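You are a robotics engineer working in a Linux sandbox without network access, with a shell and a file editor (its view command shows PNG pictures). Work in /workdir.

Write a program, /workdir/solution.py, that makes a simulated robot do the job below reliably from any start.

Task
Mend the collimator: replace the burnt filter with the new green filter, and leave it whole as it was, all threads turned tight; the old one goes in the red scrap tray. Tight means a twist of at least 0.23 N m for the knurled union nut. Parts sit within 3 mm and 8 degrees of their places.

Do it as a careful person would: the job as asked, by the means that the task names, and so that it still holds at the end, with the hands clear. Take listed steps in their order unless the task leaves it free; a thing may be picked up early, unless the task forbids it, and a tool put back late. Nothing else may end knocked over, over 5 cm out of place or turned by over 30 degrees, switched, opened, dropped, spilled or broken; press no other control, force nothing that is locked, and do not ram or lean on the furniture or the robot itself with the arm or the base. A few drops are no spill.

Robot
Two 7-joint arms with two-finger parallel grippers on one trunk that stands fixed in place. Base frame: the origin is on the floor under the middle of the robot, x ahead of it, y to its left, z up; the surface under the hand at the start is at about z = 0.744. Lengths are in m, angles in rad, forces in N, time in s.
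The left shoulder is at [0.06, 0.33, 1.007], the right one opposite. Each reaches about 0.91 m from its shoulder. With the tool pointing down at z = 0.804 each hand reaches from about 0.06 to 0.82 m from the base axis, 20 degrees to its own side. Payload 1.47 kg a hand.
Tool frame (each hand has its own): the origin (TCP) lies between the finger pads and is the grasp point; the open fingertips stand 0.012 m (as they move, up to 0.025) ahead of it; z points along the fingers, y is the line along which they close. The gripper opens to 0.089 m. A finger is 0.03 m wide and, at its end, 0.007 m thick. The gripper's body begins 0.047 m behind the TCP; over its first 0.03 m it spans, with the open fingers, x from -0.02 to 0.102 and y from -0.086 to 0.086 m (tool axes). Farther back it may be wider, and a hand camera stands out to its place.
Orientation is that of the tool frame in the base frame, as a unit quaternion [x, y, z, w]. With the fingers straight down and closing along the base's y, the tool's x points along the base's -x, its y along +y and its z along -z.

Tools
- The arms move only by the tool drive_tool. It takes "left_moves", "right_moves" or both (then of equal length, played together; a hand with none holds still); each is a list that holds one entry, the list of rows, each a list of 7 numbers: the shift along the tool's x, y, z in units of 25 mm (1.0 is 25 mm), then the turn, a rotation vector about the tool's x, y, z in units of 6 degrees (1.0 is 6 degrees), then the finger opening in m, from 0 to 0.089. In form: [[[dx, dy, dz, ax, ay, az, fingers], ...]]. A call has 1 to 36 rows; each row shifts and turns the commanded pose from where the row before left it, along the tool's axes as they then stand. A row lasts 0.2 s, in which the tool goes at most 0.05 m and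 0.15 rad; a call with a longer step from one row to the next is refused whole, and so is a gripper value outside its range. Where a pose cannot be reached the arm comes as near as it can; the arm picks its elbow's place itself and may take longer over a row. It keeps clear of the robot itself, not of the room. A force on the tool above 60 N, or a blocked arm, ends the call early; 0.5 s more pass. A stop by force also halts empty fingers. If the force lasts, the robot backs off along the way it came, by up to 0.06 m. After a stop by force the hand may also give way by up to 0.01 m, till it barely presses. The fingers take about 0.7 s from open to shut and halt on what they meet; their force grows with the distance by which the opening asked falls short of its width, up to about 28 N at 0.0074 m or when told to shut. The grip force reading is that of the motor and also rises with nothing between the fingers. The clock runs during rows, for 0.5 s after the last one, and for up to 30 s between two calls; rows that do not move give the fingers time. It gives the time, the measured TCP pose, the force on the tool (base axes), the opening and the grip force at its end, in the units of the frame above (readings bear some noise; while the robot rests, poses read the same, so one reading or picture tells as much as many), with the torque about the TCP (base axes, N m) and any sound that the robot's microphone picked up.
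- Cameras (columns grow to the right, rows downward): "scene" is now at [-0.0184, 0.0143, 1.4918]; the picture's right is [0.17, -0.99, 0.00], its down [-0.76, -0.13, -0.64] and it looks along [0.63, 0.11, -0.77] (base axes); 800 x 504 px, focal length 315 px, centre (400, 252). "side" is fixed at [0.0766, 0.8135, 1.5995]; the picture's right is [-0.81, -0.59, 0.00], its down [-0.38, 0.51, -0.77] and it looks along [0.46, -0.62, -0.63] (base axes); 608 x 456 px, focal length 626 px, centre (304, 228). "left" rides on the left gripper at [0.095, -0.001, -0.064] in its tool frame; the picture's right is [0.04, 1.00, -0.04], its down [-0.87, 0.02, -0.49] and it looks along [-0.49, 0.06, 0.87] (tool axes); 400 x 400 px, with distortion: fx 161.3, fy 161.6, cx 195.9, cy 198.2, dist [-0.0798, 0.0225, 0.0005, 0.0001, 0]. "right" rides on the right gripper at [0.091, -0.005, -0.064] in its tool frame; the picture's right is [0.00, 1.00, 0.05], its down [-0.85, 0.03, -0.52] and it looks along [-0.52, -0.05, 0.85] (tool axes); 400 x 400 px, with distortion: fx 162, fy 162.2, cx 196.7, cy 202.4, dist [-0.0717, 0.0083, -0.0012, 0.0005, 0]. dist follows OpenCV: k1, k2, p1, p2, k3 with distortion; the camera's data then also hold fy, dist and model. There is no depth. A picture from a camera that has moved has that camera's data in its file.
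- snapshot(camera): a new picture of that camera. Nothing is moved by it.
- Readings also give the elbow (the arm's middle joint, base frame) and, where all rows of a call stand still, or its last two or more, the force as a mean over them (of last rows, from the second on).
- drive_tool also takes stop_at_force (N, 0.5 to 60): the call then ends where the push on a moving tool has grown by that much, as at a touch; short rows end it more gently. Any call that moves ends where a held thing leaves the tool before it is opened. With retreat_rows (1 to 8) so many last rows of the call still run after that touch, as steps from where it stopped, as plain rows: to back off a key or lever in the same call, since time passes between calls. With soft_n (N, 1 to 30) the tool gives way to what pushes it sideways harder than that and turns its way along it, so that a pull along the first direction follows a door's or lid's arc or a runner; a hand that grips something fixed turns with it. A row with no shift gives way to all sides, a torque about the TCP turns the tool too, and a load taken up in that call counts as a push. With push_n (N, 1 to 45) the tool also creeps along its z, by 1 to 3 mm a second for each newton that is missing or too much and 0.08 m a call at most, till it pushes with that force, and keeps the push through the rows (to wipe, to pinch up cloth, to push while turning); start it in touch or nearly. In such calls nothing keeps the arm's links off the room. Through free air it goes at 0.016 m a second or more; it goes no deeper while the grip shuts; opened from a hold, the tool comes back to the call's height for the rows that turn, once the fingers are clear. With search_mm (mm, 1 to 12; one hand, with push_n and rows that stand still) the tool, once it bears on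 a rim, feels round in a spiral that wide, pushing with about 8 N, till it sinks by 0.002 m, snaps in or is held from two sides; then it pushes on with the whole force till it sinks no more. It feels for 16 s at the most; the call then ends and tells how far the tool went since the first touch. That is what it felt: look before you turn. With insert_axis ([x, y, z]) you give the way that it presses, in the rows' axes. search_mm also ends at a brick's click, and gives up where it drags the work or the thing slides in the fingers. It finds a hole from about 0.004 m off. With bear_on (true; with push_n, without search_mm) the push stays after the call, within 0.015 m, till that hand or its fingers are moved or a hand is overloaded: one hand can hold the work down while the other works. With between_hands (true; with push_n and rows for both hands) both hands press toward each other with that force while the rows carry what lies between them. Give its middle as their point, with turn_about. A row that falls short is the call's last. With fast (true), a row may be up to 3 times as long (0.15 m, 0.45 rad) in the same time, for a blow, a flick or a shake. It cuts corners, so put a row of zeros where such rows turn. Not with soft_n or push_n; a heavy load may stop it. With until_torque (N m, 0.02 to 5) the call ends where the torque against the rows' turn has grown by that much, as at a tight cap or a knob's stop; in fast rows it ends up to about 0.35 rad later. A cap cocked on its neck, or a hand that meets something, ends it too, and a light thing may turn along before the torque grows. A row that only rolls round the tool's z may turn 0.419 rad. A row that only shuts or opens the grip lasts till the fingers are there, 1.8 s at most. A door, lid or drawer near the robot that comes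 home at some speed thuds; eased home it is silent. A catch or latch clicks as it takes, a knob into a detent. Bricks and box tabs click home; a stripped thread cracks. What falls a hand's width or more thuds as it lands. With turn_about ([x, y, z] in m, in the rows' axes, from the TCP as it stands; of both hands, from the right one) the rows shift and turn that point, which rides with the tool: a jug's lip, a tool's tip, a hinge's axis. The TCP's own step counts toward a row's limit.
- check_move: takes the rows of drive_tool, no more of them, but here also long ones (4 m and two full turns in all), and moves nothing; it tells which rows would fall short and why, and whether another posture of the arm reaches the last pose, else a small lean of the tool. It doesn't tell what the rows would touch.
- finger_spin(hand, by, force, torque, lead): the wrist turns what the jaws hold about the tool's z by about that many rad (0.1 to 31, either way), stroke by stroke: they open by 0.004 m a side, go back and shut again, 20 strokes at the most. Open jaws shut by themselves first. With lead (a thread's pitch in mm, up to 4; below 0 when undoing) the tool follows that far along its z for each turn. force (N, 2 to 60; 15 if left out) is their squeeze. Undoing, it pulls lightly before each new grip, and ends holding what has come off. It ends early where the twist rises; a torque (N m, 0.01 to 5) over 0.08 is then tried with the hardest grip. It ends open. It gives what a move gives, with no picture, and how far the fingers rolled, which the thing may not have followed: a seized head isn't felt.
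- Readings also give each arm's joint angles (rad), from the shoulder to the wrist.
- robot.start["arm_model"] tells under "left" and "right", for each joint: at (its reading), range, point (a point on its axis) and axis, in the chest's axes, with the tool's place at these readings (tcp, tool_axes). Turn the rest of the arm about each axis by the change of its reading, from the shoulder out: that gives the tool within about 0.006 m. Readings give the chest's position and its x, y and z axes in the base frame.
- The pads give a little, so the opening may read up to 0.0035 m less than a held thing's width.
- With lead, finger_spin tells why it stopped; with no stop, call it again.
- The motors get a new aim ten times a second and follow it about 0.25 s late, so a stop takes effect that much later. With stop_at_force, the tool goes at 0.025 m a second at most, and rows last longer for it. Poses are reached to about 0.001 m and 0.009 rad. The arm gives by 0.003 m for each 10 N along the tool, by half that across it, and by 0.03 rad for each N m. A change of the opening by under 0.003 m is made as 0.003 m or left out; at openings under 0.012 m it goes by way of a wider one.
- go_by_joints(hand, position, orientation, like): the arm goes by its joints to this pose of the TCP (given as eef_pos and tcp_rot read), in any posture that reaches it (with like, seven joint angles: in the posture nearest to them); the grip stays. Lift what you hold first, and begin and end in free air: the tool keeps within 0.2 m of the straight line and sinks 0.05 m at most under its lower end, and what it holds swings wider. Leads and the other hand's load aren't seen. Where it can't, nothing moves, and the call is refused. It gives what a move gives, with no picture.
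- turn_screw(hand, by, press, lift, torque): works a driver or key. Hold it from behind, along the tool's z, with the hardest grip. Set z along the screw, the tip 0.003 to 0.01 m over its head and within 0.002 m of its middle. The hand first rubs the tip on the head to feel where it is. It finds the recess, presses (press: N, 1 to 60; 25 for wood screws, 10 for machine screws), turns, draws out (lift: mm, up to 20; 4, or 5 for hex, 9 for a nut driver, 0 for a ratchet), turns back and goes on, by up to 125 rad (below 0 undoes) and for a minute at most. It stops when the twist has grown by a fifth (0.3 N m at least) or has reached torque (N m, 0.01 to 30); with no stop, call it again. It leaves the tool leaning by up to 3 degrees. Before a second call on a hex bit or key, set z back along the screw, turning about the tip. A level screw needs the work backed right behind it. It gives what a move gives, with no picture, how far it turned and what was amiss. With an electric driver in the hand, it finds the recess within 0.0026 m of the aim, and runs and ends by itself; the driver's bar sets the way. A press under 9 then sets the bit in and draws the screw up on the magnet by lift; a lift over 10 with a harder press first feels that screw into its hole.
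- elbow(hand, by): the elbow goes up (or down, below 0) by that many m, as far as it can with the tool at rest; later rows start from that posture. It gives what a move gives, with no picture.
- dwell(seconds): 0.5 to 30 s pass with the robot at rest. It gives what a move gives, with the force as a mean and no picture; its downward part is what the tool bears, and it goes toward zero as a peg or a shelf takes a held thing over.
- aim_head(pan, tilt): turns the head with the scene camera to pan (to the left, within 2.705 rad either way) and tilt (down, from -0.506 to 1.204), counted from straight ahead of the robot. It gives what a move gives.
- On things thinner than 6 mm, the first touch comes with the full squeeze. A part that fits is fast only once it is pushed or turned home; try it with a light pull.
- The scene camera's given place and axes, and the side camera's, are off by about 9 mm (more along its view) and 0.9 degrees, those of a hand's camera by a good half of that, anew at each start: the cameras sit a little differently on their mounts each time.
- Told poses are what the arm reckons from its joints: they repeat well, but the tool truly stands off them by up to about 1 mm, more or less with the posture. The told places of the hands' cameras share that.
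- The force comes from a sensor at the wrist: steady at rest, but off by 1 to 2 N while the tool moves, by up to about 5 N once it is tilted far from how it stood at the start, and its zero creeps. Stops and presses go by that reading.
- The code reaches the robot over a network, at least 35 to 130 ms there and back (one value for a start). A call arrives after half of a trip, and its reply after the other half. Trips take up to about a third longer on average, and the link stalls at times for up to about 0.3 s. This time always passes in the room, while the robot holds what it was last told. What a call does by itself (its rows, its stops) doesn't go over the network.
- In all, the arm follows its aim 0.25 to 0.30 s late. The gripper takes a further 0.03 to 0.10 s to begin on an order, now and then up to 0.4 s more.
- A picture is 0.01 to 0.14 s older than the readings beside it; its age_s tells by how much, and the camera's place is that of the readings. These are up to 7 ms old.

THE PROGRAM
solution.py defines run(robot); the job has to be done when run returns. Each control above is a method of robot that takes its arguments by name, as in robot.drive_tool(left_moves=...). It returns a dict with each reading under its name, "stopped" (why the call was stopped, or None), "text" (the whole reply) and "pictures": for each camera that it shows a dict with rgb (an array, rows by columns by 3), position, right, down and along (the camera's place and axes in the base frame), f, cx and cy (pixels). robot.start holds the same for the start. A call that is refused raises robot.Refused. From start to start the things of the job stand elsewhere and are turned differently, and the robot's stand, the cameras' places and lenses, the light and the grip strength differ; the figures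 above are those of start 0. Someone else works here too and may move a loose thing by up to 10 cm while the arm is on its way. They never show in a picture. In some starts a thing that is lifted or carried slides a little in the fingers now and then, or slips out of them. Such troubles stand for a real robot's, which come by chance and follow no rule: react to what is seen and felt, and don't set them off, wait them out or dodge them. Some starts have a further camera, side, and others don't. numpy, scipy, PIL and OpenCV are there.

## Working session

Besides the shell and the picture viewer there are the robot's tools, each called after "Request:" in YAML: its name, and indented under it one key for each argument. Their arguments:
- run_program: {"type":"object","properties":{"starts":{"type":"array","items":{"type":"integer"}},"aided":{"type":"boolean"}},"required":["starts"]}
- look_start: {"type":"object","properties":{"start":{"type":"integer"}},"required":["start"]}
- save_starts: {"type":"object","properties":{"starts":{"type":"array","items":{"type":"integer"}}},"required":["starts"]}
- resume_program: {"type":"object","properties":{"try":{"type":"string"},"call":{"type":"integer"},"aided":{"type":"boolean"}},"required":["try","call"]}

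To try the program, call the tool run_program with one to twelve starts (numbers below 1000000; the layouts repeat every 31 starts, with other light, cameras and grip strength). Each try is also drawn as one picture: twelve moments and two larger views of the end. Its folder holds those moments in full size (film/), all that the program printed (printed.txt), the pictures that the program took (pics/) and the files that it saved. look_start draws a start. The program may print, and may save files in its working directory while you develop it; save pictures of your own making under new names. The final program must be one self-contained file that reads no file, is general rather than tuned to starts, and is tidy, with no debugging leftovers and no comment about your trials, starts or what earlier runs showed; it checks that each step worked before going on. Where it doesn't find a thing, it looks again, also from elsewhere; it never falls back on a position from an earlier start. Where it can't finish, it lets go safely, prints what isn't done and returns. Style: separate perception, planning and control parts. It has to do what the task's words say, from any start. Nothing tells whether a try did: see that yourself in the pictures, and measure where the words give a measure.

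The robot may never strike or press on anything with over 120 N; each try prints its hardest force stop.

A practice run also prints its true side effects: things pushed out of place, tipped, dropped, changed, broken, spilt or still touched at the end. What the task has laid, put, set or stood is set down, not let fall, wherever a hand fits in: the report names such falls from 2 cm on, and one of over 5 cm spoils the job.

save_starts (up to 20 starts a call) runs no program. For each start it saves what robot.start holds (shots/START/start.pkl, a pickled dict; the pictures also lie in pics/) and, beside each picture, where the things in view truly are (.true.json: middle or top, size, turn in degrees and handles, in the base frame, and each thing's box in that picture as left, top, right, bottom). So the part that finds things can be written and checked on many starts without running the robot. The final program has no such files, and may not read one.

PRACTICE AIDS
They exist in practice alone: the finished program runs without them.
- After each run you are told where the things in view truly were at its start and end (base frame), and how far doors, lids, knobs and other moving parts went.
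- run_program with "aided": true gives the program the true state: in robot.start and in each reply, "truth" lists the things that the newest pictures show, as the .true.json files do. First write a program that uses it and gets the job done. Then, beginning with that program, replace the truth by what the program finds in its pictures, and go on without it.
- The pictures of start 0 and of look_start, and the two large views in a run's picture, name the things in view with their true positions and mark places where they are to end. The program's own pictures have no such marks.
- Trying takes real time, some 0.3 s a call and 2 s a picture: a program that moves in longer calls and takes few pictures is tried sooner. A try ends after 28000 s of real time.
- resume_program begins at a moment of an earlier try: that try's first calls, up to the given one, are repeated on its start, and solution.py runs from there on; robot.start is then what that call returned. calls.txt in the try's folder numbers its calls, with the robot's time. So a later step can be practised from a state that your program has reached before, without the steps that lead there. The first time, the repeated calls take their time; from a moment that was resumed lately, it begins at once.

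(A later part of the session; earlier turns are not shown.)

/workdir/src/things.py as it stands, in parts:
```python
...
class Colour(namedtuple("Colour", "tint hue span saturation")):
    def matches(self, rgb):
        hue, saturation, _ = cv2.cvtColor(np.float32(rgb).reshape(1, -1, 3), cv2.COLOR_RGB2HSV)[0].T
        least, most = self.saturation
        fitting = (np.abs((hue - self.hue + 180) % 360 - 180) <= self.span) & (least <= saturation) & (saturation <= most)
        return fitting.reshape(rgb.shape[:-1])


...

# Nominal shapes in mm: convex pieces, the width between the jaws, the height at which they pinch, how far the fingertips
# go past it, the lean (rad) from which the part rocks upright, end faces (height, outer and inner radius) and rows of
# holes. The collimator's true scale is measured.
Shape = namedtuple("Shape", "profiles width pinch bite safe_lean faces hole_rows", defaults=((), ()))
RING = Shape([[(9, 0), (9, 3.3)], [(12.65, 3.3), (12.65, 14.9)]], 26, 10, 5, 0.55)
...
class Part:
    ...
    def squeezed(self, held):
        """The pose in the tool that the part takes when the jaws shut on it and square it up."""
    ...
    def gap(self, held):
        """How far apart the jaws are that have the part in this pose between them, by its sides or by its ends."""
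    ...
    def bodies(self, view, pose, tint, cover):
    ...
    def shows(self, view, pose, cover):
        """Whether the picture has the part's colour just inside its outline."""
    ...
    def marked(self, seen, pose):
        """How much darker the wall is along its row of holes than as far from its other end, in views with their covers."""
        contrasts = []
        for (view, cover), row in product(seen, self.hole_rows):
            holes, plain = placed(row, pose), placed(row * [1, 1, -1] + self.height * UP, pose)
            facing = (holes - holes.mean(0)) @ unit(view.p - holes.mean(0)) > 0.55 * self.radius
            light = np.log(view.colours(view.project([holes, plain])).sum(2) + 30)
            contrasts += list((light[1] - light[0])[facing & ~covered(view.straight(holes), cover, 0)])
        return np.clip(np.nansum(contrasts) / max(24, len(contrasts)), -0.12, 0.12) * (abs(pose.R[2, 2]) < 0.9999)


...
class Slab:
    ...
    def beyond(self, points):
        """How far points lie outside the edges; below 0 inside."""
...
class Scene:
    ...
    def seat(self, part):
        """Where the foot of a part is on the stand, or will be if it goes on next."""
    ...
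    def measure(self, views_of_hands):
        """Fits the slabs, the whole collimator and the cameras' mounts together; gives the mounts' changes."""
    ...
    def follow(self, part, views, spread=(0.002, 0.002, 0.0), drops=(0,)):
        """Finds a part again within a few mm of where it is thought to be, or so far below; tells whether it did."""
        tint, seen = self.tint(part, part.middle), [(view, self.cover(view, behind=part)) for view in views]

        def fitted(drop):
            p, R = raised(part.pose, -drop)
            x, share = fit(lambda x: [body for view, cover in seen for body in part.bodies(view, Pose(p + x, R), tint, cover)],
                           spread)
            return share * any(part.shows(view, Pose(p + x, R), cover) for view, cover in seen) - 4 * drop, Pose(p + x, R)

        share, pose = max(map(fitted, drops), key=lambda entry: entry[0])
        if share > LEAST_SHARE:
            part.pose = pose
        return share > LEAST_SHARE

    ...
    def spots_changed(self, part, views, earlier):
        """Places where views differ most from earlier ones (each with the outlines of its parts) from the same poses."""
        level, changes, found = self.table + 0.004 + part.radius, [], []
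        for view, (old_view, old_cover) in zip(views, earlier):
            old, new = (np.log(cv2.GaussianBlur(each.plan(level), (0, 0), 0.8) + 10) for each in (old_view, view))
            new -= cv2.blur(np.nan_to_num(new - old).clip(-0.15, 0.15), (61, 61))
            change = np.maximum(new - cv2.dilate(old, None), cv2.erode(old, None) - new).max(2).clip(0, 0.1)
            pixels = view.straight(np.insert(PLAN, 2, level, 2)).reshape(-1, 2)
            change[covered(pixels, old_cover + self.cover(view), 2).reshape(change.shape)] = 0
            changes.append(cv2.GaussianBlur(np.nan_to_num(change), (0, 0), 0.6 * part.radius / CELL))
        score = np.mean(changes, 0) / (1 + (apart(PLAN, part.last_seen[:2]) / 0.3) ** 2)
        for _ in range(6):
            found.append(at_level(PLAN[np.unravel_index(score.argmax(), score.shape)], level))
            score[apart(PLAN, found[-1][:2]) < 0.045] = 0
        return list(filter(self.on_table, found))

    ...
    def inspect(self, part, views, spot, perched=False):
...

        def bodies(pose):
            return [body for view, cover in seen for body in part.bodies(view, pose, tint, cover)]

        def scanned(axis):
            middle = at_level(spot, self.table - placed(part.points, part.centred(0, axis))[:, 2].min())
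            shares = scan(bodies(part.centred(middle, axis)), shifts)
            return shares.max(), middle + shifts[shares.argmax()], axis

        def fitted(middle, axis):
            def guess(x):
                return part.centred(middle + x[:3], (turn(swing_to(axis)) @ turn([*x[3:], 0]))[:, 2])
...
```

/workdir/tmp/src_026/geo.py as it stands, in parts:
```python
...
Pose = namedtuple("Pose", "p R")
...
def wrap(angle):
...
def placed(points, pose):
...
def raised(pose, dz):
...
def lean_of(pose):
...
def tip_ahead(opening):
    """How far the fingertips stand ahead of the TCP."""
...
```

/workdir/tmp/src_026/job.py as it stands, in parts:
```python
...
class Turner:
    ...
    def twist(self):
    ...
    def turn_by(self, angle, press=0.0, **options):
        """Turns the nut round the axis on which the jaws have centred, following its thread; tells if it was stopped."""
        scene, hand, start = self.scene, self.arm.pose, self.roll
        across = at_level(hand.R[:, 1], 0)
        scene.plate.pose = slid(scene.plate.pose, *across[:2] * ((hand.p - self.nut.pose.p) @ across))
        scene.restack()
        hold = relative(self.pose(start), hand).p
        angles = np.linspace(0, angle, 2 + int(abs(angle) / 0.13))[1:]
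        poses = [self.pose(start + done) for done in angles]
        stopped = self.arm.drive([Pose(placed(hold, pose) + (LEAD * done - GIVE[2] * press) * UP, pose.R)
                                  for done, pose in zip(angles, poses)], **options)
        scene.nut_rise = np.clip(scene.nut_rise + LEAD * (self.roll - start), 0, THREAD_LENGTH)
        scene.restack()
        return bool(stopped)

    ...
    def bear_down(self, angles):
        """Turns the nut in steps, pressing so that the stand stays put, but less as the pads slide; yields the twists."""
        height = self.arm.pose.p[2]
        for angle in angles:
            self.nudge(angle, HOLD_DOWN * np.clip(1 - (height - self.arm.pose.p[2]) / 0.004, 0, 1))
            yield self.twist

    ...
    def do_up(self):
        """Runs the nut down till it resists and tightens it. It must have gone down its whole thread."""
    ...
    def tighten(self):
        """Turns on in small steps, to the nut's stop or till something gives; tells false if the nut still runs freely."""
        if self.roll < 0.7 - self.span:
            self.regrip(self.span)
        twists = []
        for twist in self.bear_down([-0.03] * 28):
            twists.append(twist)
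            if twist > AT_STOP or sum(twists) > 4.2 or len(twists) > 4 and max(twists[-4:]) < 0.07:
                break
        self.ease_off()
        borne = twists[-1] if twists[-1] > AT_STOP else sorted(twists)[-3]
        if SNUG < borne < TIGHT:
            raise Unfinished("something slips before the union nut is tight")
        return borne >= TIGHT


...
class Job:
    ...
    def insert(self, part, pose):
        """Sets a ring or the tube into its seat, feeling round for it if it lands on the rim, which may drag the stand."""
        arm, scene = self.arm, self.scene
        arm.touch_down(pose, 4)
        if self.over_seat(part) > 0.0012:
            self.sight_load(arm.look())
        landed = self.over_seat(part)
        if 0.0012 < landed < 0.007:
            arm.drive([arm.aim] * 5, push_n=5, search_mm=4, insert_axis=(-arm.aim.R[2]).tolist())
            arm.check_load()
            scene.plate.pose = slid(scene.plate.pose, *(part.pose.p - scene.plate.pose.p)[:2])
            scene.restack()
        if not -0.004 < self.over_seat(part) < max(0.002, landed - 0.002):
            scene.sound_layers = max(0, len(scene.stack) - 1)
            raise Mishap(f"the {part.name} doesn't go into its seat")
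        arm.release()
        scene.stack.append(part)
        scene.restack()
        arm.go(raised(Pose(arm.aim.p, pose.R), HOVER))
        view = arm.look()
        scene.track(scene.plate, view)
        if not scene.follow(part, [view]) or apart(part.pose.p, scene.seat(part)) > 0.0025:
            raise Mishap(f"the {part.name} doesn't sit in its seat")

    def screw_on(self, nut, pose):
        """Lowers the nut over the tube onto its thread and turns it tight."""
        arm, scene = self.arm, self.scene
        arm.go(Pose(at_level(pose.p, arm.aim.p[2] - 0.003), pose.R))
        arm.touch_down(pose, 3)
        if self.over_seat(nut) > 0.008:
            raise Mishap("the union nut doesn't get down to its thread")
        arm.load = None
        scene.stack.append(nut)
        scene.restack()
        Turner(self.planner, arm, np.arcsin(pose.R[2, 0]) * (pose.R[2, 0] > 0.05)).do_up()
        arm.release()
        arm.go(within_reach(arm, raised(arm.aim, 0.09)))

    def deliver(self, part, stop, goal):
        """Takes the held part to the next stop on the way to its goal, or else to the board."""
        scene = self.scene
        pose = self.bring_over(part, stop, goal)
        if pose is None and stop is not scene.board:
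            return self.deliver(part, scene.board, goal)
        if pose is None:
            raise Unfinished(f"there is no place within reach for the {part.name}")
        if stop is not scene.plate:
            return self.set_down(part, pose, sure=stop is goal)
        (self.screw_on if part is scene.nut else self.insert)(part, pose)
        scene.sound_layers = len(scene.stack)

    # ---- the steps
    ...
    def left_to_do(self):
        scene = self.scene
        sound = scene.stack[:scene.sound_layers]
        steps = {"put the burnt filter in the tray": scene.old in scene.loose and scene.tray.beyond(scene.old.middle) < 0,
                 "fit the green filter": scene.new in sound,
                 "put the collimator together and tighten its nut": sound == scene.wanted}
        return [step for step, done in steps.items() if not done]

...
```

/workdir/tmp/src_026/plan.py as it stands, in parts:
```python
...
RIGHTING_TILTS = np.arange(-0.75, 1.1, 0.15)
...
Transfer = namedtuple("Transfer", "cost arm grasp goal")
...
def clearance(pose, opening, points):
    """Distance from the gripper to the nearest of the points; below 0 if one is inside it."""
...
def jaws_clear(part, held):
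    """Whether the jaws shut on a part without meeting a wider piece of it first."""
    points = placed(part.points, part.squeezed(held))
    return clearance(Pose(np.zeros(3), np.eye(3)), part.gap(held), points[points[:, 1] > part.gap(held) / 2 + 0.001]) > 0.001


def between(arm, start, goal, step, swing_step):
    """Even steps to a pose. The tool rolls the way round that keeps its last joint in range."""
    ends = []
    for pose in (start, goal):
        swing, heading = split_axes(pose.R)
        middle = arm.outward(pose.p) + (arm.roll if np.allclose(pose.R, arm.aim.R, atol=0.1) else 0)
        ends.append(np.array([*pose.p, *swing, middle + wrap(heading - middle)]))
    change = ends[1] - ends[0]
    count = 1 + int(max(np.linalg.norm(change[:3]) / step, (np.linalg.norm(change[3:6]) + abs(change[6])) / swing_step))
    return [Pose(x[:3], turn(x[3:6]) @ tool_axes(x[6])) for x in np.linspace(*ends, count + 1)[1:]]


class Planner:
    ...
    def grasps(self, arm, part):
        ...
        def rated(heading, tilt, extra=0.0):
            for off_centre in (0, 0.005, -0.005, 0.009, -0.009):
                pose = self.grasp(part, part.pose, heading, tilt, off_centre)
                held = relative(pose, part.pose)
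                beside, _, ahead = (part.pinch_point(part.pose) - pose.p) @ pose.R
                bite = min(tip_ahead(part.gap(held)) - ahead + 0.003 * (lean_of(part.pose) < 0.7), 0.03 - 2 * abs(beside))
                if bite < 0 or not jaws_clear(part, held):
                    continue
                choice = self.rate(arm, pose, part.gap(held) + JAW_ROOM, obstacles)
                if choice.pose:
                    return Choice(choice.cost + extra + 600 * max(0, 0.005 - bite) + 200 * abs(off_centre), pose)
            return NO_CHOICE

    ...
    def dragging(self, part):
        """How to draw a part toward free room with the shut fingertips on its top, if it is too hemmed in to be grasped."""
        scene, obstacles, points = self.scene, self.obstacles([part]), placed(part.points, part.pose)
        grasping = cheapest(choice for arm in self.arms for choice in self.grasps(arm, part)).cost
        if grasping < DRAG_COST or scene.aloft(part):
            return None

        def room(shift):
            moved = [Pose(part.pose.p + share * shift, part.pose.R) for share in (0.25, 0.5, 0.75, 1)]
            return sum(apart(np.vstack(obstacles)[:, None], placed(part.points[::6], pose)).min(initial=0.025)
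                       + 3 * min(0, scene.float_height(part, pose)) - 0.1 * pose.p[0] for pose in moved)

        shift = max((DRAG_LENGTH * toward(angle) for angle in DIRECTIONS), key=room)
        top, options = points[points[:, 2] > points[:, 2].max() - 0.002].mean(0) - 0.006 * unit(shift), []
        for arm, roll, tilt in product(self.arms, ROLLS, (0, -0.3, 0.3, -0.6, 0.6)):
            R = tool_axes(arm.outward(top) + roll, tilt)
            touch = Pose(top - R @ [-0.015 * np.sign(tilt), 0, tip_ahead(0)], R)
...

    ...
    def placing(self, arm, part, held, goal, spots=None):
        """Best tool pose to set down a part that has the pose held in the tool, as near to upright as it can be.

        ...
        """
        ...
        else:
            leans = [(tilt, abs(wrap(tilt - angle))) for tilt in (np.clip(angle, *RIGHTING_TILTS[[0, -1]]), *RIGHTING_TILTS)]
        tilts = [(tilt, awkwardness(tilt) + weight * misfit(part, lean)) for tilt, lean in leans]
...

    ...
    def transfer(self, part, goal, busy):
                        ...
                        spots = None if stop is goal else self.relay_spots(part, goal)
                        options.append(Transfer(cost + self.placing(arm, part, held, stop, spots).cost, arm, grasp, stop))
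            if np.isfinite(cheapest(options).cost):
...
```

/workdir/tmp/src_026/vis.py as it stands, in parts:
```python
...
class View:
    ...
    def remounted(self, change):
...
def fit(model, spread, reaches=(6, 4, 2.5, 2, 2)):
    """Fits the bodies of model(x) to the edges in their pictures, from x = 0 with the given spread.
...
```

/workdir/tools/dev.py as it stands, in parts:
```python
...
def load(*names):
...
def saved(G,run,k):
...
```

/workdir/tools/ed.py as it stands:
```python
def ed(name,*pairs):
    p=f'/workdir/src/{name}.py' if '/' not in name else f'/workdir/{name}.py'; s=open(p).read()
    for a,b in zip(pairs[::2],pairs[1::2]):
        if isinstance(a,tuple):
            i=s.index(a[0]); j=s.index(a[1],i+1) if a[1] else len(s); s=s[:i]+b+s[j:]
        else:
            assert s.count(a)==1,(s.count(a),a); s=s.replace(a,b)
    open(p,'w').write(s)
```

```bash
cd /workdir; export OMP_NUM_THREADS=1 OPENBLAS_NUM_THREADS=1; PYTHONPATH=tools python3 - <<'E'
from ed import ed
ed('things',
('        fitting = (np.abs','\n\n\nDARK'), '''        off_hue = np.abs((hue - self.hue + 180) % 360 - 180)
        return ((off_hue <= self.span) & (least <= saturation) & (saturation <= most)).reshape(rgb.shape[:-1])''',
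('# Nominal shapes in mm','Shape = namedtuple'), '''# Nominal shapes in mm: convex pieces, the width between the jaws, the height at which they pinch, how far the
# fingertips go past it, the lean (rad) from which the part rocks upright, end faces (height, outer and inner radius)
# and rows of holes. The collimator's true scale is measured.
''',
'''"""How much darker the wall is along its row of holes than as far from its other end, in views with their covers."""''',
'''"""How much darker the wall is along its row of holes than near its other end, in views with their covers."""''',
('        def fitted(drop):','        share, pose = max(map(fitted'), '''        def bodies(pose):
            return [body for view, cover in seen for body in part.bodies(view, pose, tint, cover)]

        def fitted(drop):
            p, R = raised(part.pose, -drop)
            x, share = fit(lambda x: bodies(Pose(p + x, R)), spread)
            pose = Pose(p + x, R)
            return share * any(part.shows(view, pose, cover) for view, cover in seen) - 4 * drop, pose

''',
'''"""Places where views differ most from earlier ones (each with the outlines of its parts) from the same poses."""''',
'''"""Places where views differ most from earlier ones (each with its cover) from the same poses."""''')
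ed('plan',
('    points = placed(part.points, part.squeezed(held))','\n\n\ndef between'), '''    points, gap = placed(part.points, part.squeezed(held)), part.gap(held)
    return clearance(Pose(np.zeros(3), np.eye(3)), gap, points[points[:, 1] > gap / 2 + 0.001]) > 0.001''',
('                bite = min(tip_ahead','                if bite < 0'), '''                depth = tip_ahead(part.gap(held)) - ahead + 0.003 * (lean_of(part.pose) < 0.7)
                bite = min(depth, 0.03 - 2 * abs(beside))
''',
'''"""How to draw a part toward free room with the shut fingertips on its top, if it is too hemmed in to be grasped."""''',
'''"""How to draw a part toward free room under the shut fingertips, if it is too hemmed in to be grasped."""''',
('            leans = [(tilt, abs(wrap','        tilts = '), '''            best_tilt = np.clip(angle, *RIGHTING_TILTS[[0, -1]])
            leans = [(tilt, abs(wrap(tilt - angle))) for tilt in (best_tilt, *RIGHTING_TILTS)]
''',
'''                        options.append(Transfer(cost + self.placing(arm, part, held, stop, spots).cost, arm, grasp, stop))''',
'''                        cost += self.placing(arm, part, held, stop, spots).cost
                        options.append(Transfer(cost, arm, grasp, stop))''')
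ed('job',
'''"""Turns the nut round the axis on which the jaws have centred, following its thread; tells if it was stopped."""''',
'''"""Turns the nut along its thread, round the axis on which the jaws have centred; tells if it was stopped."""''',
'''"""Turns the nut in steps, pressing so that the stand stays put, but less as the pads slide; yields the twists."""''',
'''"""Turns the nut in steps, pressing so that the stand stays put (less as the pads slide); yields each twist."""''',
'''"""Turns on in small steps, to the nut's stop or till something gives; tells false if the nut still runs freely."""''',
'''"""Turns on in small steps, to the nut's stop or till something gives; tells false if it still runs freely."""''',
'''"""Sets a ring or the tube into its seat, feeling round for it if it lands on the rim, which may drag the stand."""''',
'''"""Sets a ring or the tube into its seat. If it lands on the rim it feels round, which may drag the stand."""''',
'''        steps = {"put the burnt filter in the tray": scene.old in scene.loose and scene.tray.beyond(scene.old.middle) < 0,''',
'''        scrapped = scene.old in scene.loose and scene.tray.beyond(scene.old.middle) < 0
        steps = {"put the burnt filter in the tray": scrapped,''',
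'''doesn't sit in its seat")
''','''doesn't sit in its seat")
        scene.sound_layers = len(scene.stack)
''',
'''> 0.05)).do_up()
''','''> 0.05)).do_up()
        scene.sound_layers = len(scene.stack)
''',
'''        (self.screw_on if part is scene.nut else self.insert)(part, pose)
        scene.sound_layers = len(scene.stack)
''','''        return self.screw_on(part, pose) if part is scene.nut else self.insert(part, pose)
''')
E
cat > tools/t_share.py <<'E'
import sys,re; sys.path.insert(0,'/workdir/tools')
from dev import *
G=load('geo','vis','things'); out=[]
for run in sorted(sum([glob.glob('/workdir/runs/'+g) for g in sys.argv[1:]],[])):
    r=run.split('/')[-1]; T=open(run+'/log.txt').read(); ks=[int(k) for k in re.findall(r'V(\d+) call\d+ look_\w+<survey',T)]
    m=re.findall(r'< survey scale \S+ \[array\(\[(.*?)\]\), array\(\[(.*?)\]\)',T)[-1]; m=[np.array(s.split(','),float)/1e3 for s in m]
    D=[saved(G,r,k) for k in ks]; S=saved(G,r,ks[-1]+1)[2]
    out.append(S.measure([[x[1].remounted(mm-x[1].mount) for x in D if x[0]['side']==s] for s,mm in zip(('right','left'),m)])[1])
print(np.sort(out))
E
python3 tools/t_share.py '019*' '021*' '024*' '026*'
```

```text
[0.82 0.83 0.83 0.87 0.87 0.87 0.88 0.88 0.88 0.89 0.89 0.89 0.89 0.89 0.89 0.89 0.89 0.89 0.9  0.9  0.9  0.9  0.9  0.9  0.9  0.9  0.9  0.9  0.9  0.9  0.91 0.91 0.91 0.92 0.92 0.92 0.92 0.92 0.92
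 0.92 0.93 0.93 0.93 0.93]
```

```bash
cd /workdir && cat src/job.py
```

```text
# ======================================================================================================================
# Control: turning the nut
# ======================================================================================================================

LEAD = 0.0015 / (2 * np.pi)
SNUG, TIGHT, AT_STOP = 0.11, 0.25, 0.40
HOLD_DOWN = 20.0
SEATED_RISE = 0.35 * THREAD_LENGTH


class Turner:
    """Turns the nut on the stand in strokes."""

    def __init__(self, planner, arm, tilt):
        self.planner, self.scene, self.arm, self.tilt = planner, planner.scene, arm, tilt
        self.nut = self.scene.nut
        self.span = planner.span(arm, tilt)

    @property
    def roll(self):
        return wrap(split_axes(self.arm.aim.R)[1] - self.arm.outward(self.nut.pose.p))

    @property
    def twist(self):
        return self.arm.wrench[1, 2]

    def pose(self, roll):
        return self.planner.grasp(self.nut, self.nut.pose, self.arm.outward(self.nut.pose.p) + roll, self.tilt)

    def regrip(self, roll):
        """Lets go, rolls to where a stroke begins and grips the nut again."""
        arm = self.arm
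        if not arm.opening:
            arm.release(0.014)
        count = 1 + int(abs(roll - self.roll) / (0.25 if self.tilt else 0.4))
        if arm.drive([self.pose(angle) for angle in np.linspace(self.roll, roll, count + 1)[1:]], fast=True):
            raise Mishap("the hand met something while going round the union nut")
        arm.tare()
        arm.grip(self.nut)

    def turn_by(self, angle, press=0.0, **options):
        """Turns the nut along its thread, round the axis on which the jaws have centred; tells if it was stopped."""
        scene, hand, start = self.scene, self.arm.pose, self.roll
        across = at_level(hand.R[:, 1], 0)
        scene.plate.pose = slid(scene.plate.pose, *across[:2] * ((hand.p - self.nut.pose.p) @ across))
        scene.restack()
        hold = relative(self.pose(start), hand).p
        angles = np.linspace(0, angle, 2 + int(abs(angle) / 0.13))[1:]
        poses = [self.pose(start + done) for done in angles]
        stopped = self.arm.drive([Pose(placed(hold, pose) + (LEAD * done - GIVE[2] * press) * UP, pose.R)
                                  for done, pose in zip(angles, poses)], **options)
        scene.nut_rise = np.clip(scene.nut_rise + LEAD * (self.roll - start), 0, THREAD_LENGTH)
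        scene.restack()
        return bool(stopped)

    def stroke(self, end, limit, press):
        """Turns the nut till the tool's roll is at the end; tells whether the twist reached the limit before."""
        count = 1 + int(abs(end - self.roll) / 1.4)
        angle = (end - self.roll) / count
        return any(self.turn_by(angle, press, until_torque=max(0.08, limit + np.sign(angle) * self.twist))
                   for _ in range(count))

    def nudge(self, angle, press):
        """Turns the nut a little, and shifts the aim toward bearing straight down on it with that force."""
        arm, swing = self.arm, turn(angle * UP)
        lever = arm.pose.p - self.nut.pose.p
        shift = swing @ lever - lever + 1.4 * GIVE * np.clip(arm.wrench[0] - press * UP, -9, 9)
        arm.drive([Pose(arm.aim.p + shift, swing @ arm.aim.R)])

    def bear_down(self, angles):
        """Turns the nut in steps, pressing so that the stand stays put (less as the pads slide); yields each twist."""
        height = self.arm.pose.p[2]
        for angle in angles:
            self.nudge(angle, HOLD_DOWN * np.clip(1 - (height - self.arm.pose.p[2]) / 0.004, 0, 1))
            yield self.twist

    def ease_off(self):
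        for _ in range(10):
            if np.linalg.norm(self.arm.wrench[0]) > 2:
                self.nudge(0, -1)

    def lifts_off(self):
        """Tries the nut with a light pull."""
        height = self.arm.pose.p[2]
        return not self.arm.feel(raised(self.arm.aim, 0.007), 5, step=0.0012) and self.arm.pose.p[2] > height + 0.0045

    def loosen(self):
        """Turns the nut back in small steps; tells whether it then runs freely."""
        free = any(count > 5 and twist > -0.07 for count, twist in enumerate(self.bear_down([0] * 4 + [0.08] * 11)))
        self.ease_off()
        return free

    def undo(self):
        """Unscrews the nut, and ends holding it just above the thread."""
        stiff = self.scene.nut_rise < SEATED_RISE
        for _ in range(int(8 * np.pi / self.span) + 8):
            self.regrip(-self.span)
            if stiff and not self.loosen():
                continue
            held = relative(self.arm.pose, self.nut.pose)
            if self.scene.nut_rise < THREAD_LENGTH or not self.lifts_off():
                stiff = self.stroke(self.span, 0.16, -2.0)
                if stiff or not self.lifts_off():
                    continue
            self.scene.nut_rise = THREAD_LENGTH
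            self.nut.pose = Pose(chained(self.arm.pose, held).p, np.eye(3))
            return
        raise Unfinished("the union nut doesn't come off")

    def do_up(self):
        """Runs the nut down till it resists and tightens it. It must have gone down its whole thread."""
        for _ in range(int(8 * np.pi / self.span) + 4):
            if self.roll < 0.3 - self.span:
                self.regrip(self.span)
            if self.stroke(-self.span, 0.12, 1.5) and self.tighten():
                if self.scene.nut_rise > SEATED_RISE:
                    self.scene.sound_layers = 0
                    raise Mishap("the union nut jams on its thread")
                return
        raise Mishap("the union nut doesn't take its thread")

    def tighten(self):
        """Turns on in small steps, to the nut's stop or till something gives; tells false if it still runs freely."""
        if self.roll < 0.7 - self.span:
            self.regrip(self.span)
        twists = []
        for twist in self.bear_down([-0.03] * 28):
            twists.append(twist)
            if twist > AT_STOP or sum(twists) > 4.2 or len(twists) > 4 and max(twists[-4:]) < 0.07:
                break
        self.ease_off()
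        borne = twists[-1] if twists[-1] > AT_STOP else sorted(twists)[-3]
        if SNUG < borne < TIGHT:
            raise Unfinished("something slips before the union nut is tight")
        return borne >= TIGHT


# ======================================================================================================================
# Control: the job
# ======================================================================================================================

MOST_STEPS = 40
SURVEY_SPOTS = ((0.545, 0.14), (0.545, -0.02))
FURTHER_SPOTS = ((0.47, 0.26), (0.42, 0.05), (0.6, 0.3))


class Job:
    def __init__(self, robot):
        self.robot = robot
        self.arms = [Arm(robot, "right"), Arm(robot, "left")]
        self.arm = self.arms[-1]
        self.scene = Scene()
        self.planner = Planner(self.scene, self.arms)
        self.first_views = {}
        self.just_found = []

    # ---- getting about

    def use(self, arm):
        """Gives the work area to one arm."""
        if arm is not self.arm or arm.contorted:
            self.rest()
        self.arm = arm

    def rest(self):
        arm = self.arm
        with suppress(Mishap):
            arm.go(within_reach(arm, Pose(at_level(arm.aim.p, 1.08), arm.aim.R)))
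        if arm.pose.p[2] < 1.0:
            raise Mishap(f"the {arm.side} hand doesn't get clear of the table")
        arm.go_afresh(Pose(np.array([0.36, 1.2 * arm.shoulder[1], 1.1]), tool_axes(-arm.sense)))

    def travel(self, goal, opening=None):
        arm, load = self.arm, self.arm.load
        if opening is not None and not load:
            arm.opening = opening
        try:
            arm.go(*self.planner.way(arm, goal, max(arm.opening, arm.reading("grip_width")), load, arm.held))
        except Mishap:
            if arm.load is load:
                self.planner.shunned.append(goal)
            raise

    def by_nearness(self, point):
        return sorted(self.arms, key=lambda arm: apart(point, arm.shoulder) - 0.05 * (arm is self.arm))

    # ---- looking

    def overlook(self, point, height):
        """Takes a picture from about straight above a point."""
        heading = self.arm.outward(point)
        pose = Pose(at_level(point - 0.03 * toward(heading), self.scene.table + height), tool_axes(heading, 0.45))
        self.travel(within_reach(self.arm, pose), WIDE_OPEN)
        return self.arm.look()

    def look_over(self, arm, spots):
        """Takes pictures of the table from high above."""
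        self.use(arm)
        views = []
        for x, y in spots:
            self.travel(Pose(np.array([x, arm.sense * y, 1.04]), tool_axes(0, 0.26)), WIDE_OPEN)
            views.append(arm.look())
        return views

    def look_round(self, arm, point):
        """Takes pictures of a point from near by, from as many sides as an arm gets to."""
        views = []
        for pose in self.planner.viewpoints(arm, point, 3):
            self.use(arm)
            self.travel(pose, 0.07)
            views.append(arm.look())
        return views

    def find_slabs(self, views):
        """Finds the stand, the board and the tray, adding views from further places till all are seen."""
        further = list(product(reversed(self.arms), FURTHER_SPOTS))
        for slab in self.scene.slabs:
            while not self.scene.discover(slab, sum(views.values(), [])):
                if not further:
                    raise Unfinished(f"the {slab.name} isn't to be seen")
                arm, spot = further.pop(0)
                views[arm] += self.look_over(arm, [spot])

    def calibrate(self, views):
        for _ in range(2):
            changes, share = self.scene.measure([views[arm] for arm in self.arms])
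            for arm, change in zip(self.arms, changes):
                arm.mount = arm.mount + change
                views[arm] = [view.remounted(change) for view in views[arm]]
        self.scene.map_strangers(sum(views.values(), []))
        return share

    def survey(self):
        """Finds the slabs, measures the collimator and sets the cameras' mounts right."""
        scene, views = self.scene, {}
        for _ in range(3):
            for arm in self.arms:
                seen = self.look_over(arm, SURVEY_SPOTS)
                change = mount_from_fingers(seen)
                arm.mount, views[arm] = arm.mount + change, [view.remounted(change) for view in seen]
            self.find_slabs(views)
            self.calibrate(views)
            for arm in reversed(self.arms):
                views[arm] += self.look_round(arm, scene.tube.middle)
            if self.keep_sight(scene.plate, views[self.arm][-1]) and self.calibrate(views) > 0.5:
                break
        self.first_views = {arm: [(view, scene.cover(view)) for view in views[arm]] for arm in self.arms}
        scene.new.last_seen = scene.board.pose.p

    def keep_sight(self, slab, view):
        """Updates a slab's place, looking from higher up if need be; tells whether the view has it where it was."""
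        before = slab.pose.p
        if self.scene.track(slab, view):
            return apart(slab.pose.p, before) < 0.006
        for shift, height in (((0, 0, 0), 0.17), ((-0.06, 0.08, 0), 0.26), ((-0.06, -0.08, 0), 0.26)):
            if self.scene.track(slab, self.overlook(before + shift, height)):
                return False
        raise Unfinished(f"the {slab.name} isn't to be seen")

    def likely_spots(self, part):
        """Looks for a lost part, first where it was and then farther around. The steel nut has no colour to go by."""
        scene, arms = self.scene, self.by_nearness(part.last_seen)
        if part is not scene.nut:
            self.use(arms[0])
            yield from scene.spots_like(part, [self.overlook(part.last_seen, 0.16)])[:2]
        for arm in arms:
            views = self.look_over(arm, SURVEY_SPOTS)
            for slab in scene.slabs:
                scene.track(slab, min(views, key=lambda view: apart(view.p, slab.pose.p)))
            if part is not scene.nut:
                yield from scene.spots_like(part, views + self.look_over(arm, FURTHER_SPOTS))[:3]
            yield from scene.spots_changed(part, views, self.first_views[arm])[:3]

    def search(self, part):
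        """Finds a lost part and how it lies. It goes round twice, as the part may still have been rolling."""
        for _ in range(2):
            tried = []
            for spot in self.likely_spots(part):
                if all(apart(spot, old) > 0.02 for old in tried):
                    tried.append(spot)
                    self.scene.map_strangers([], [spot])
                    views = self.look_round(self.by_nearness(spot)[0], spot + part.height / 2 * UP)
                    if views and self.scene.inspect(part, views, spot):
                        self.just_found.append(part)
                        return self.scene.map_strangers(views)
        raise Unfinished(f"the {part.name} isn't to be found")

    def take_stock(self):
        """Sees what is on the stand, which may be a part that has fallen back, and what is still on the board."""
        scene = self.scene
        fallen = [part for part in scene.parts if not part.pose and apart(part.last_seen, scene.plate.pose.p) < 0.07]
        scene.stack += fallen[:1]
        scene.restack()
        for _ in range(2):
            top = scene.stack[-1].middle if scene.stack else scene.seat(scene.new)
            views = self.look_round(self.by_nearness(top)[0], top + 0.02 * UP) or [self.overlook(top, 0.17)]
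            if self.keep_sight(scene.plate, views[0]):
                break
        scene.check_stack(views)
        if scene.loose:
            scene.check_loose(self.overlook(scene.board.pose.p, 0.16))

    def sight(self, part):
        """Takes a new look at a part that isn't held and at its neighbours; tells whether all are where they were."""
        scene, view = self.scene, self.arm.look()
        if part in scene.stack:
            return self.keep_sight(scene.plate, view)
        if not scene.follow(part, [view]) and self.just_found.count(part) < 2:
            part.lose()
        return scene.check_loose(view, spare=self.just_found + [part])

    def sight_load(self, view):
        """Sees how far the held part has slid down in the fingers; tells whether it was seen."""
        part = self.arm.load
        drops = np.arange(0, part.height - part.pinch + part.bite - 0.005, 0.007)
        seen = self.scene.follow(part, [view], (0.0002, 0.0002, 0.004), drops)
        self.arm.take(part)
        return seen

    # ---- picking

    def reach_round(self, part, grasp):
        """Brings the open jaws down around a part; gives up, with the hand clear, if something has been moved."""
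        arm, hold = self.arm, grasp.p - part.pose.p
        top = self.scene.tube if part in self.scene.stack and part is self.scene.nut else part
        above = max(HOVER, placed(top.points, top.pose)[:, 2].max() + 0.04 - grasp.p[2])
        self.travel(raised(grasp, above), part.gap(relative(grasp, part.pose)) + JAW_ROOM)
        if not self.sight(part):
            return False
        grasp = Pose(part.pose.p + hold, grasp.R)
        arm.go(raised(grasp, above - 0.008))
        if arm.feel(arm.trued(grasp), 6):
            raise Mishap(f"the fingers met something on the way to the {part.name}")
        if apart(grasp.p, arm.pose.p) > 0.001:
            arm.drive([arm.trued(grasp)])
        return True

    def lift(self, part, height):
        """Sees how a part sits in the jaws and lifts it straight up."""
        arm, scene = self.arm, self.scene
        part.pose = chained(arm.pose, part.squeezed(relative(arm.pose, part.pose)))
        scene.follow(part, [arm.look()])
        if part in scene.stack:
            scene.unstack()
        arm.take(part)
        self.just_found.clear()
        goal = raised(arm.aim, height)
        if arm.feel(goal, 8) and arm.feel(goal, 12):
            raise Mishap(f"the {part.name} is caught")

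    def unscrew(self):
        scene, nut, strokes = self.scene, self.scene.nut, self.planner.strokes()
        if strokes is None:
            raise Unfinished("the union nut is out of reach")
        self.use(strokes.arm)
        turner = Turner(self.planner, self.arm, strokes.tilt)
        if not self.reach_round(nut, turner.pose(0 if strokes.tilt else np.pi / 2 - strokes.span)):
            return False
        turner.undo()
        height = scene.tube.pose.p[2] + scene.tube.height + 0.01 - nut.pose.p[2]
        if not reaches(self.arm, raised(self.arm.aim, height)):
            self.arm.drive([turner.pose(roll) for roll in np.arange(turner.roll, 0, -0.13)])
        self.lift(nut, height)
        return True

    def draw_out(self, part, drag):
        """Draws a part along under the shut fingertips; it has to be looked at afresh then."""
        self.use(drag.arm)
        arm = self.arm
        self.travel(raised(drag.touch, HOVER), 0.0)
        arm.touch_down(drag.touch, 3)
        if arm.pose.p[2] < drag.touch.p[2] + 0.006:
            path = between(arm, arm.aim, Pose(arm.aim.p + drag.shift, arm.aim.R), 0.002, 0.1)
            arm.drive([arm.aim] * 3 + path, push_n=6, insert_axis=(-arm.aim.R[2]).tolist())
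        arm.feel(raised(arm.aim, HOVER), 15)
        self.planner.shunned.append(drag.touch)
        part.lose()

    def pick(self, part, goal):
        """Picks a part up; gives where it is to go first, or none if it has to be looked at again."""
        if part is self.scene.nut and part in self.scene.stack:
            return goal if self.unscrew() else None
        drag = self.planner.dragging(part)
        if drag:
            return self.draw_out(part, drag)
        transfer = self.planner.transfer(part, goal, self.arm)
        if transfer is None:
            raise Unfinished(f"the {part.name} is out of reach")
        self.use(transfer.arm)
        try:
            if not self.reach_round(part, transfer.grasp):
                return None
            self.arm.grip(part)
        except Mishap:
            self.planner.shunned.append(transfer.grasp)
            raise
        self.lift(part, 0.02)
        return transfer.goal

    # ---- placing

    def bring_over(self, part, stop, goal):
        """Carries the held part over its next stop; gives the tool's pose to set it down there, if there is one."""
        arm, scene = self.arm, self.scene
        for looked_before in (False, True):
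            spots = None if stop is goal else self.planner.relay_spots(part, goal)
            pose = self.planner.placing(arm, part, arm.held, stop, spots).pose
            if pose is None:
                return None
            self.travel(raised(pose, HOVER + scene.tube.height * (part is scene.nut and stop is scene.plate)))
            view = arm.look()
            if stop is not scene.plate:
                if looked_before or pose.R[2, 0] > 0.55 or self.keep_sight(stop, view):
                    return pose
            elif self.keep_sight(stop, view) and (self.sight_load(view) or looked_before):
                return self.planner.setting(part, arm.held, pose.R, scene.seat(part))
        return None

    def set_down(self, part, pose, sure):
        """Sets a part on the board or in the tray. Unless it surely stands, it has to be looked at afresh."""
        arm, scene = self.arm, self.scene
        arm.touch_down(pose, 3)
        if arm.pose.p[2] > pose.p[2] + 0.012:
            self.planner.shunned.append(pose)
            raise Mishap(f"something is in the way of the {part.name}")
        arm.release()
        standing = sure and lean_of(part.pose) < 0.2
        if standing:
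            part.pose = Pose(at_level(part.pose.p, scene.level(part.pose.p)), np.eye(3))
        arm.go(raised(arm.aim, HOVER))
        if not (standing and scene.follow(part, [arm.look()])):
            part.lose()

    def over_seat(self, part):
        return part.pose.p[2] - self.scene.seat(part)[2]

    def insert(self, part, pose):
        """Sets a ring or the tube into its seat. If it lands on the rim it feels round, which may drag the stand."""
        arm, scene = self.arm, self.scene
        arm.touch_down(pose, 4)
        if self.over_seat(part) > 0.0012:
            self.sight_load(arm.look())
        landed = self.over_seat(part)
        if 0.0012 < landed < 0.007:
            arm.drive([arm.aim] * 5, push_n=5, search_mm=4, insert_axis=(-arm.aim.R[2]).tolist())
            arm.check_load()
            scene.plate.pose = slid(scene.plate.pose, *(part.pose.p - scene.plate.pose.p)[:2])
            scene.restack()
        if not -0.004 < self.over_seat(part) < max(0.002, landed - 0.002):
            scene.sound_layers = max(0, len(scene.stack) - 1)
            raise Mishap(f"the {part.name} doesn't go into its seat")
        arm.release()
        scene.stack.append(part)
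        scene.restack()
        arm.go(raised(Pose(arm.aim.p, pose.R), HOVER))
        view = arm.look()
        scene.track(scene.plate, view)
        if not scene.follow(part, [view]) or apart(part.pose.p, scene.seat(part)) > 0.0025:
            raise Mishap(f"the {part.name} doesn't sit in its seat")
        scene.sound_layers = len(scene.stack)

    def screw_on(self, nut, pose):
        """Lowers the nut over the tube onto its thread and turns it tight."""
        arm, scene = self.arm, self.scene
        arm.go(Pose(at_level(pose.p, arm.aim.p[2] - 0.003), pose.R))
        arm.touch_down(pose, 3)
        if self.over_seat(nut) > 0.008:
            raise Mishap("the union nut doesn't get down to its thread")
        arm.load = None
        scene.stack.append(nut)
        scene.restack()
        Turner(self.planner, arm, np.arcsin(pose.R[2, 0]) * (pose.R[2, 0] > 0.05)).do_up()
        scene.sound_layers = len(scene.stack)
        arm.release()
        arm.go(within_reach(arm, raised(arm.aim, 0.09)))

    def deliver(self, part, stop, goal):
        """Takes the held part to the next stop on the way to its goal, or else to the board."""
        scene = self.scene
        pose = self.bring_over(part, stop, goal)
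        if pose is None and stop is not scene.board:
            return self.deliver(part, scene.board, goal)
        if pose is None:
            raise Unfinished(f"there is no place within reach for the {part.name}")
        if stop is not scene.plate:
            return self.set_down(part, pose, sure=stop is goal)
        return self.screw_on(part, pose) if part is scene.nut else self.insert(part, pose)

    # ---- the steps

    def step(self):
        """Makes the next move; tells whether the job is done."""
        scene = self.scene
        if not scene.wanted and not scene.aloft(scene.tube):
            view = self.overlook(scene.plate.pose.p, 0.13)
            if not self.keep_sight(scene.plate, view):
                return False
            scene.sort_rings(view)
        for part in scene.parts:
            if not part.pose:
                self.search(part)
        move = self.planner.next_move()
        if move is None:
            return True
        part, goal = move
        try:
            stop = self.pick(part, goal)
            if stop:
                self.deliver(part, stop, goal)
        except Mishap:
            if part in scene.loose and not self.arm.load:
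                part.lose()
            raise
        return False

    def back_off(self):
        """After a mishap: gets the hand clear and empty."""
        arm, scene = self.arm, self.scene
        if not arm.load and not arm.opening:
            arm.release()
        over_tube = scene.tube in scene.stack and apart(arm.aim.p, scene.plate.pose.p) < 0.05
        rise = max(0.01, scene.table + (0.18 if over_tube else 0.11) - arm.aim.p[2])
        arm.feel(within_reach(arm, raised(arm.aim, rise)), 15)
        if arm.load:
            self.deliver(arm.load, scene.board, scene.plate)

    def mend(self):
        shaken = False
        self.survey()
        for _ in range(MOST_STEPS):
            try:
                if shaken:
                    self.back_off()
                    self.take_stock()
                    shaken = False
                if self.step():
                    return
            except Mishap as mishap:
                print(f"Trying again: {mishap}.")
                shaken = True
        raise Unfinished("too much has gone wrong")

    def left_to_do(self):
        scene = self.scene
        sound = scene.stack[:scene.sound_layers]
        scrapped = scene.old in scene.loose and scene.tray.beyond(scene.old.middle) < 0
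        steps = {"put the burnt filter in the tray": scrapped,
                 "fit the green filter": scene.new in sound,
                 "put the collimator together and tighten its nut": sound == scene.wanted}
        return [step for step, done in steps.items() if not done]

    def leave(self):
        """Sets down what is still held, on the board or else straight below, and takes the hand away."""
        arm, scene = self.arm, self.scene
        with suppress(Mishap, Unfinished, self.robot.Refused):
            if arm.load:
                self.back_off()
        with suppress(Mishap, self.robot.Refused):
            if arm.load:
                arm.feel(Pose(at_level(arm.aim.p, scene.table), arm.aim.R), 4)
            if not arm.opening:
                arm.release()
        with suppress(Mishap, Unfinished, self.robot.Refused):
            self.rest()


def run(robot):
    job = Job(robot)
    try:
        job.mend()
    except (Mishap, Unfinished, robot.Refused) as trouble:
        print(f"Stopped: {trouble}. Not done: {'; '.join(job.left_to_do())}.")
    job.leave()
```

```bash
cd /workdir && cat tools/build.sh && cat tools/ed.py && wc -l src/*.py && diff -r src tmp/src_026 | head -150
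```

```text
#!/bin/bash
# build.sh [hook files...]
cd /workdir
python3 - "$@" <<'P'
import sys
s='\n\n\n'.join(open(f'src/{n}.py').read().strip('\n') for n in 'geo vis things plan ctl job'.split())+'\n'
if sys.argv[1:]: s=s.replace('        found = score > LEAST','        self.last_score = score\n        found = score > LEAST')
for h in sys.argv[1:]: s+=open(f'tools/{h}.py').read()
compile(s,'solution.py','exec'); open('solution.py','w').write(s); print(len(s.splitlines()),'lines')
P
def ed(name,*pairs):
    p=f'/workdir/src/{name}.py' if '/' not in name else f'/workdir/{name}.py'; s=open(p).read()
    for a,b in zip(pairs[::2],pairs[1::2]):
        if isinstance(a,tuple):
            i=s.index(a[0]); j=s.index(a[1],i+1) if a[1] else len(s); s=s[:i]+b+s[j:]
        else:
            assert s.count(a)==1,(s.count(a),a); s=s.replace(a,b)
    open(p,'w').write(s)
  160 src/ctl.py
  106 src/geo.py
  573 src/job.py
  332 src/plan.py
  477 src/things.py
  183 src/vis.py
 1831 total
diff -r src/job.py tmp/src_026/job.py
42c42
<         """Turns the nut along its thread, round the axis on which the jaws have centred; tells if it was stopped."""
---
>         """Turns the nut round the axis on which the jaws have centred, following its thread; tells if it was stopped."""
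71c71
<         """Turns the nut in steps, pressing so that the stand stays put (less as the pads slide); yields each twist."""
---
>         """Turns the nut in steps, pressing so that the stand stays put, but less as the pads slide; yields the twists."""
123c123
<         """Turns on in small steps, to the nut's stop or till something gives; tells false if it still runs freely."""
---
>         """Turns on in small steps, to the nut's stop or till something gives; tells false if the nut still runs freely."""
438c438
<         """Sets a ring or the tube into its seat. If it lands on the rim it feels round, which may drag the stand."""
---
>         """Sets a ring or the tube into its seat, feeling round for it if it lands on the rim, which may drag the stand."""
460d459
<         scene.sound_layers = len(scene.stack)
473d471
<         scene.sound_layers = len(scene.stack)
487c485,486
<         return self.screw_on(part, pose) if part is scene.nut else self.insert(part, pose)
---
>         (self.screw_on if part is scene.nut else self.insert)(part, pose)
>         scene.sound_layers = len(scene.stack)
546,547c545
<         scrapped = scene.old in scene.loose and scene.tray.beyond(scene.old.middle) < 0
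<         steps = {"put the burnt filter in the tray": scrapped,
---
>         steps = {"put the burnt filter in the tray": scene.old in scene.loose and scene.tray.beyond(scene.old.middle) < 0,
diff -r src/plan.py tmp/src_026/plan.py
71,72c71,72
<     points, gap = placed(part.points, part.squeezed(held)), part.gap(held)
<     return clearance(Pose(np.zeros(3), np.eye(3)), gap, points[points[:, 1] > gap / 2 + 0.001]) > 0.001
---
>     points = placed(part.points, part.squeezed(held))
>     return clearance(Pose(np.zeros(3), np.eye(3)), part.gap(held), points[points[:, 1] > part.gap(held) / 2 + 0.001]) > 0.001
162,163c162
<                 depth = tip_ahead(part.gap(held)) - ahead + 0.003 * (lean_of(part.pose) < 0.7)
<                 bite = min(depth, 0.03 - 2 * abs(beside))
---
>                 bite = min(tip_ahead(part.gap(held)) - ahead + 0.003 * (lean_of(part.pose) < 0.7), 0.03 - 2 * abs(beside))
182c181
<         """How to draw a part toward free room under the shut fingertips, if it is too hemmed in to be grasped."""
---
>         """How to draw a part toward free room with the shut fingertips on its top, if it is too hemmed in to be grasped."""
233,234c232
<             best_tilt = np.clip(angle, *RIGHTING_TILTS[[0, -1]])
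<             leans = [(tilt, abs(wrap(tilt - angle))) for tilt in (best_tilt, *RIGHTING_TILTS)]
---
>             leans = [(tilt, abs(wrap(tilt - angle))) for tilt in (np.clip(angle, *RIGHTING_TILTS[[0, -1]]), *RIGHTING_TILTS)]
267,268c265
<                         cost += self.placing(arm, part, held, stop, spots).cost
<                         options.append(Transfer(cost, arm, grasp, stop))
---
>                         options.append(Transfer(cost + self.placing(arm, part, held, stop, spots).cost, arm, grasp, stop))
diff -r src/things.py tmp/src_026/things.py
15,16c15,16
<         off_hue = np.abs((hue - self.hue + 180) % 360 - 180)
<         return ((off_hue <= self.span) & (least <= saturation) & (saturation <= most)).reshape(rgb.shape[:-1])
---
>         fitting = (np.abs((hue - self.hue + 180) % 360 - 180) <= self.span) & (least <= saturation) & (saturation <= most)
>         return fitting.reshape(rgb.shape[:-1])
29,31c29,31
< # Nominal shapes in mm: convex pieces, the width between the jaws, the height at which they pinch, how far the
< # fingertips go past it, the lean (rad) from which the part rocks upright, end faces (height, outer and inner radius)
< # and rows of holes. The collimator's true scale is measured.
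---
> # Nominal shapes in mm: convex pieces, the width between the jaws, the height at which they pinch, how far the fingertips
> # go past it, the lean (rad) from which the part rocks upright, end faces (height, outer and inner radius) and rows of
> # holes. The collimator's true scale is measured.
105c105
<         """How much darker the wall is along its row of holes than near its other end, in views with their covers."""
---
>         """How much darker the wall is along its row of holes than as far from its other end, in views with their covers."""
362,364d361
<         def bodies(pose):
<             return [body for view, cover in seen for body in part.bodies(view, pose, tint, cover)]
< 
367,369c364,366
<             x, share = fit(lambda x: bodies(Pose(p + x, R)), spread)
<             pose = Pose(p + x, R)
<             return share * any(part.shows(view, pose, cover) for view, cover in seen) - 4 * drop, pose
---
>             x, share = fit(lambda x: [body for view, cover in seen for body in part.bodies(view, Pose(p + x, R), tint, cover)],
>                            spread)
>             return share * any(part.shows(view, Pose(p + x, R), cover) for view, cover in seen) - 4 * drop, Pose(p + x, R)
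423c420
<         """Places where views differ most from earlier ones (each with its cover) from the same poses."""
---
>         """Places where views differ most from earlier ones (each with the outlines of its parts) from the same poses."""
473a471
>         self.last_score = score
```

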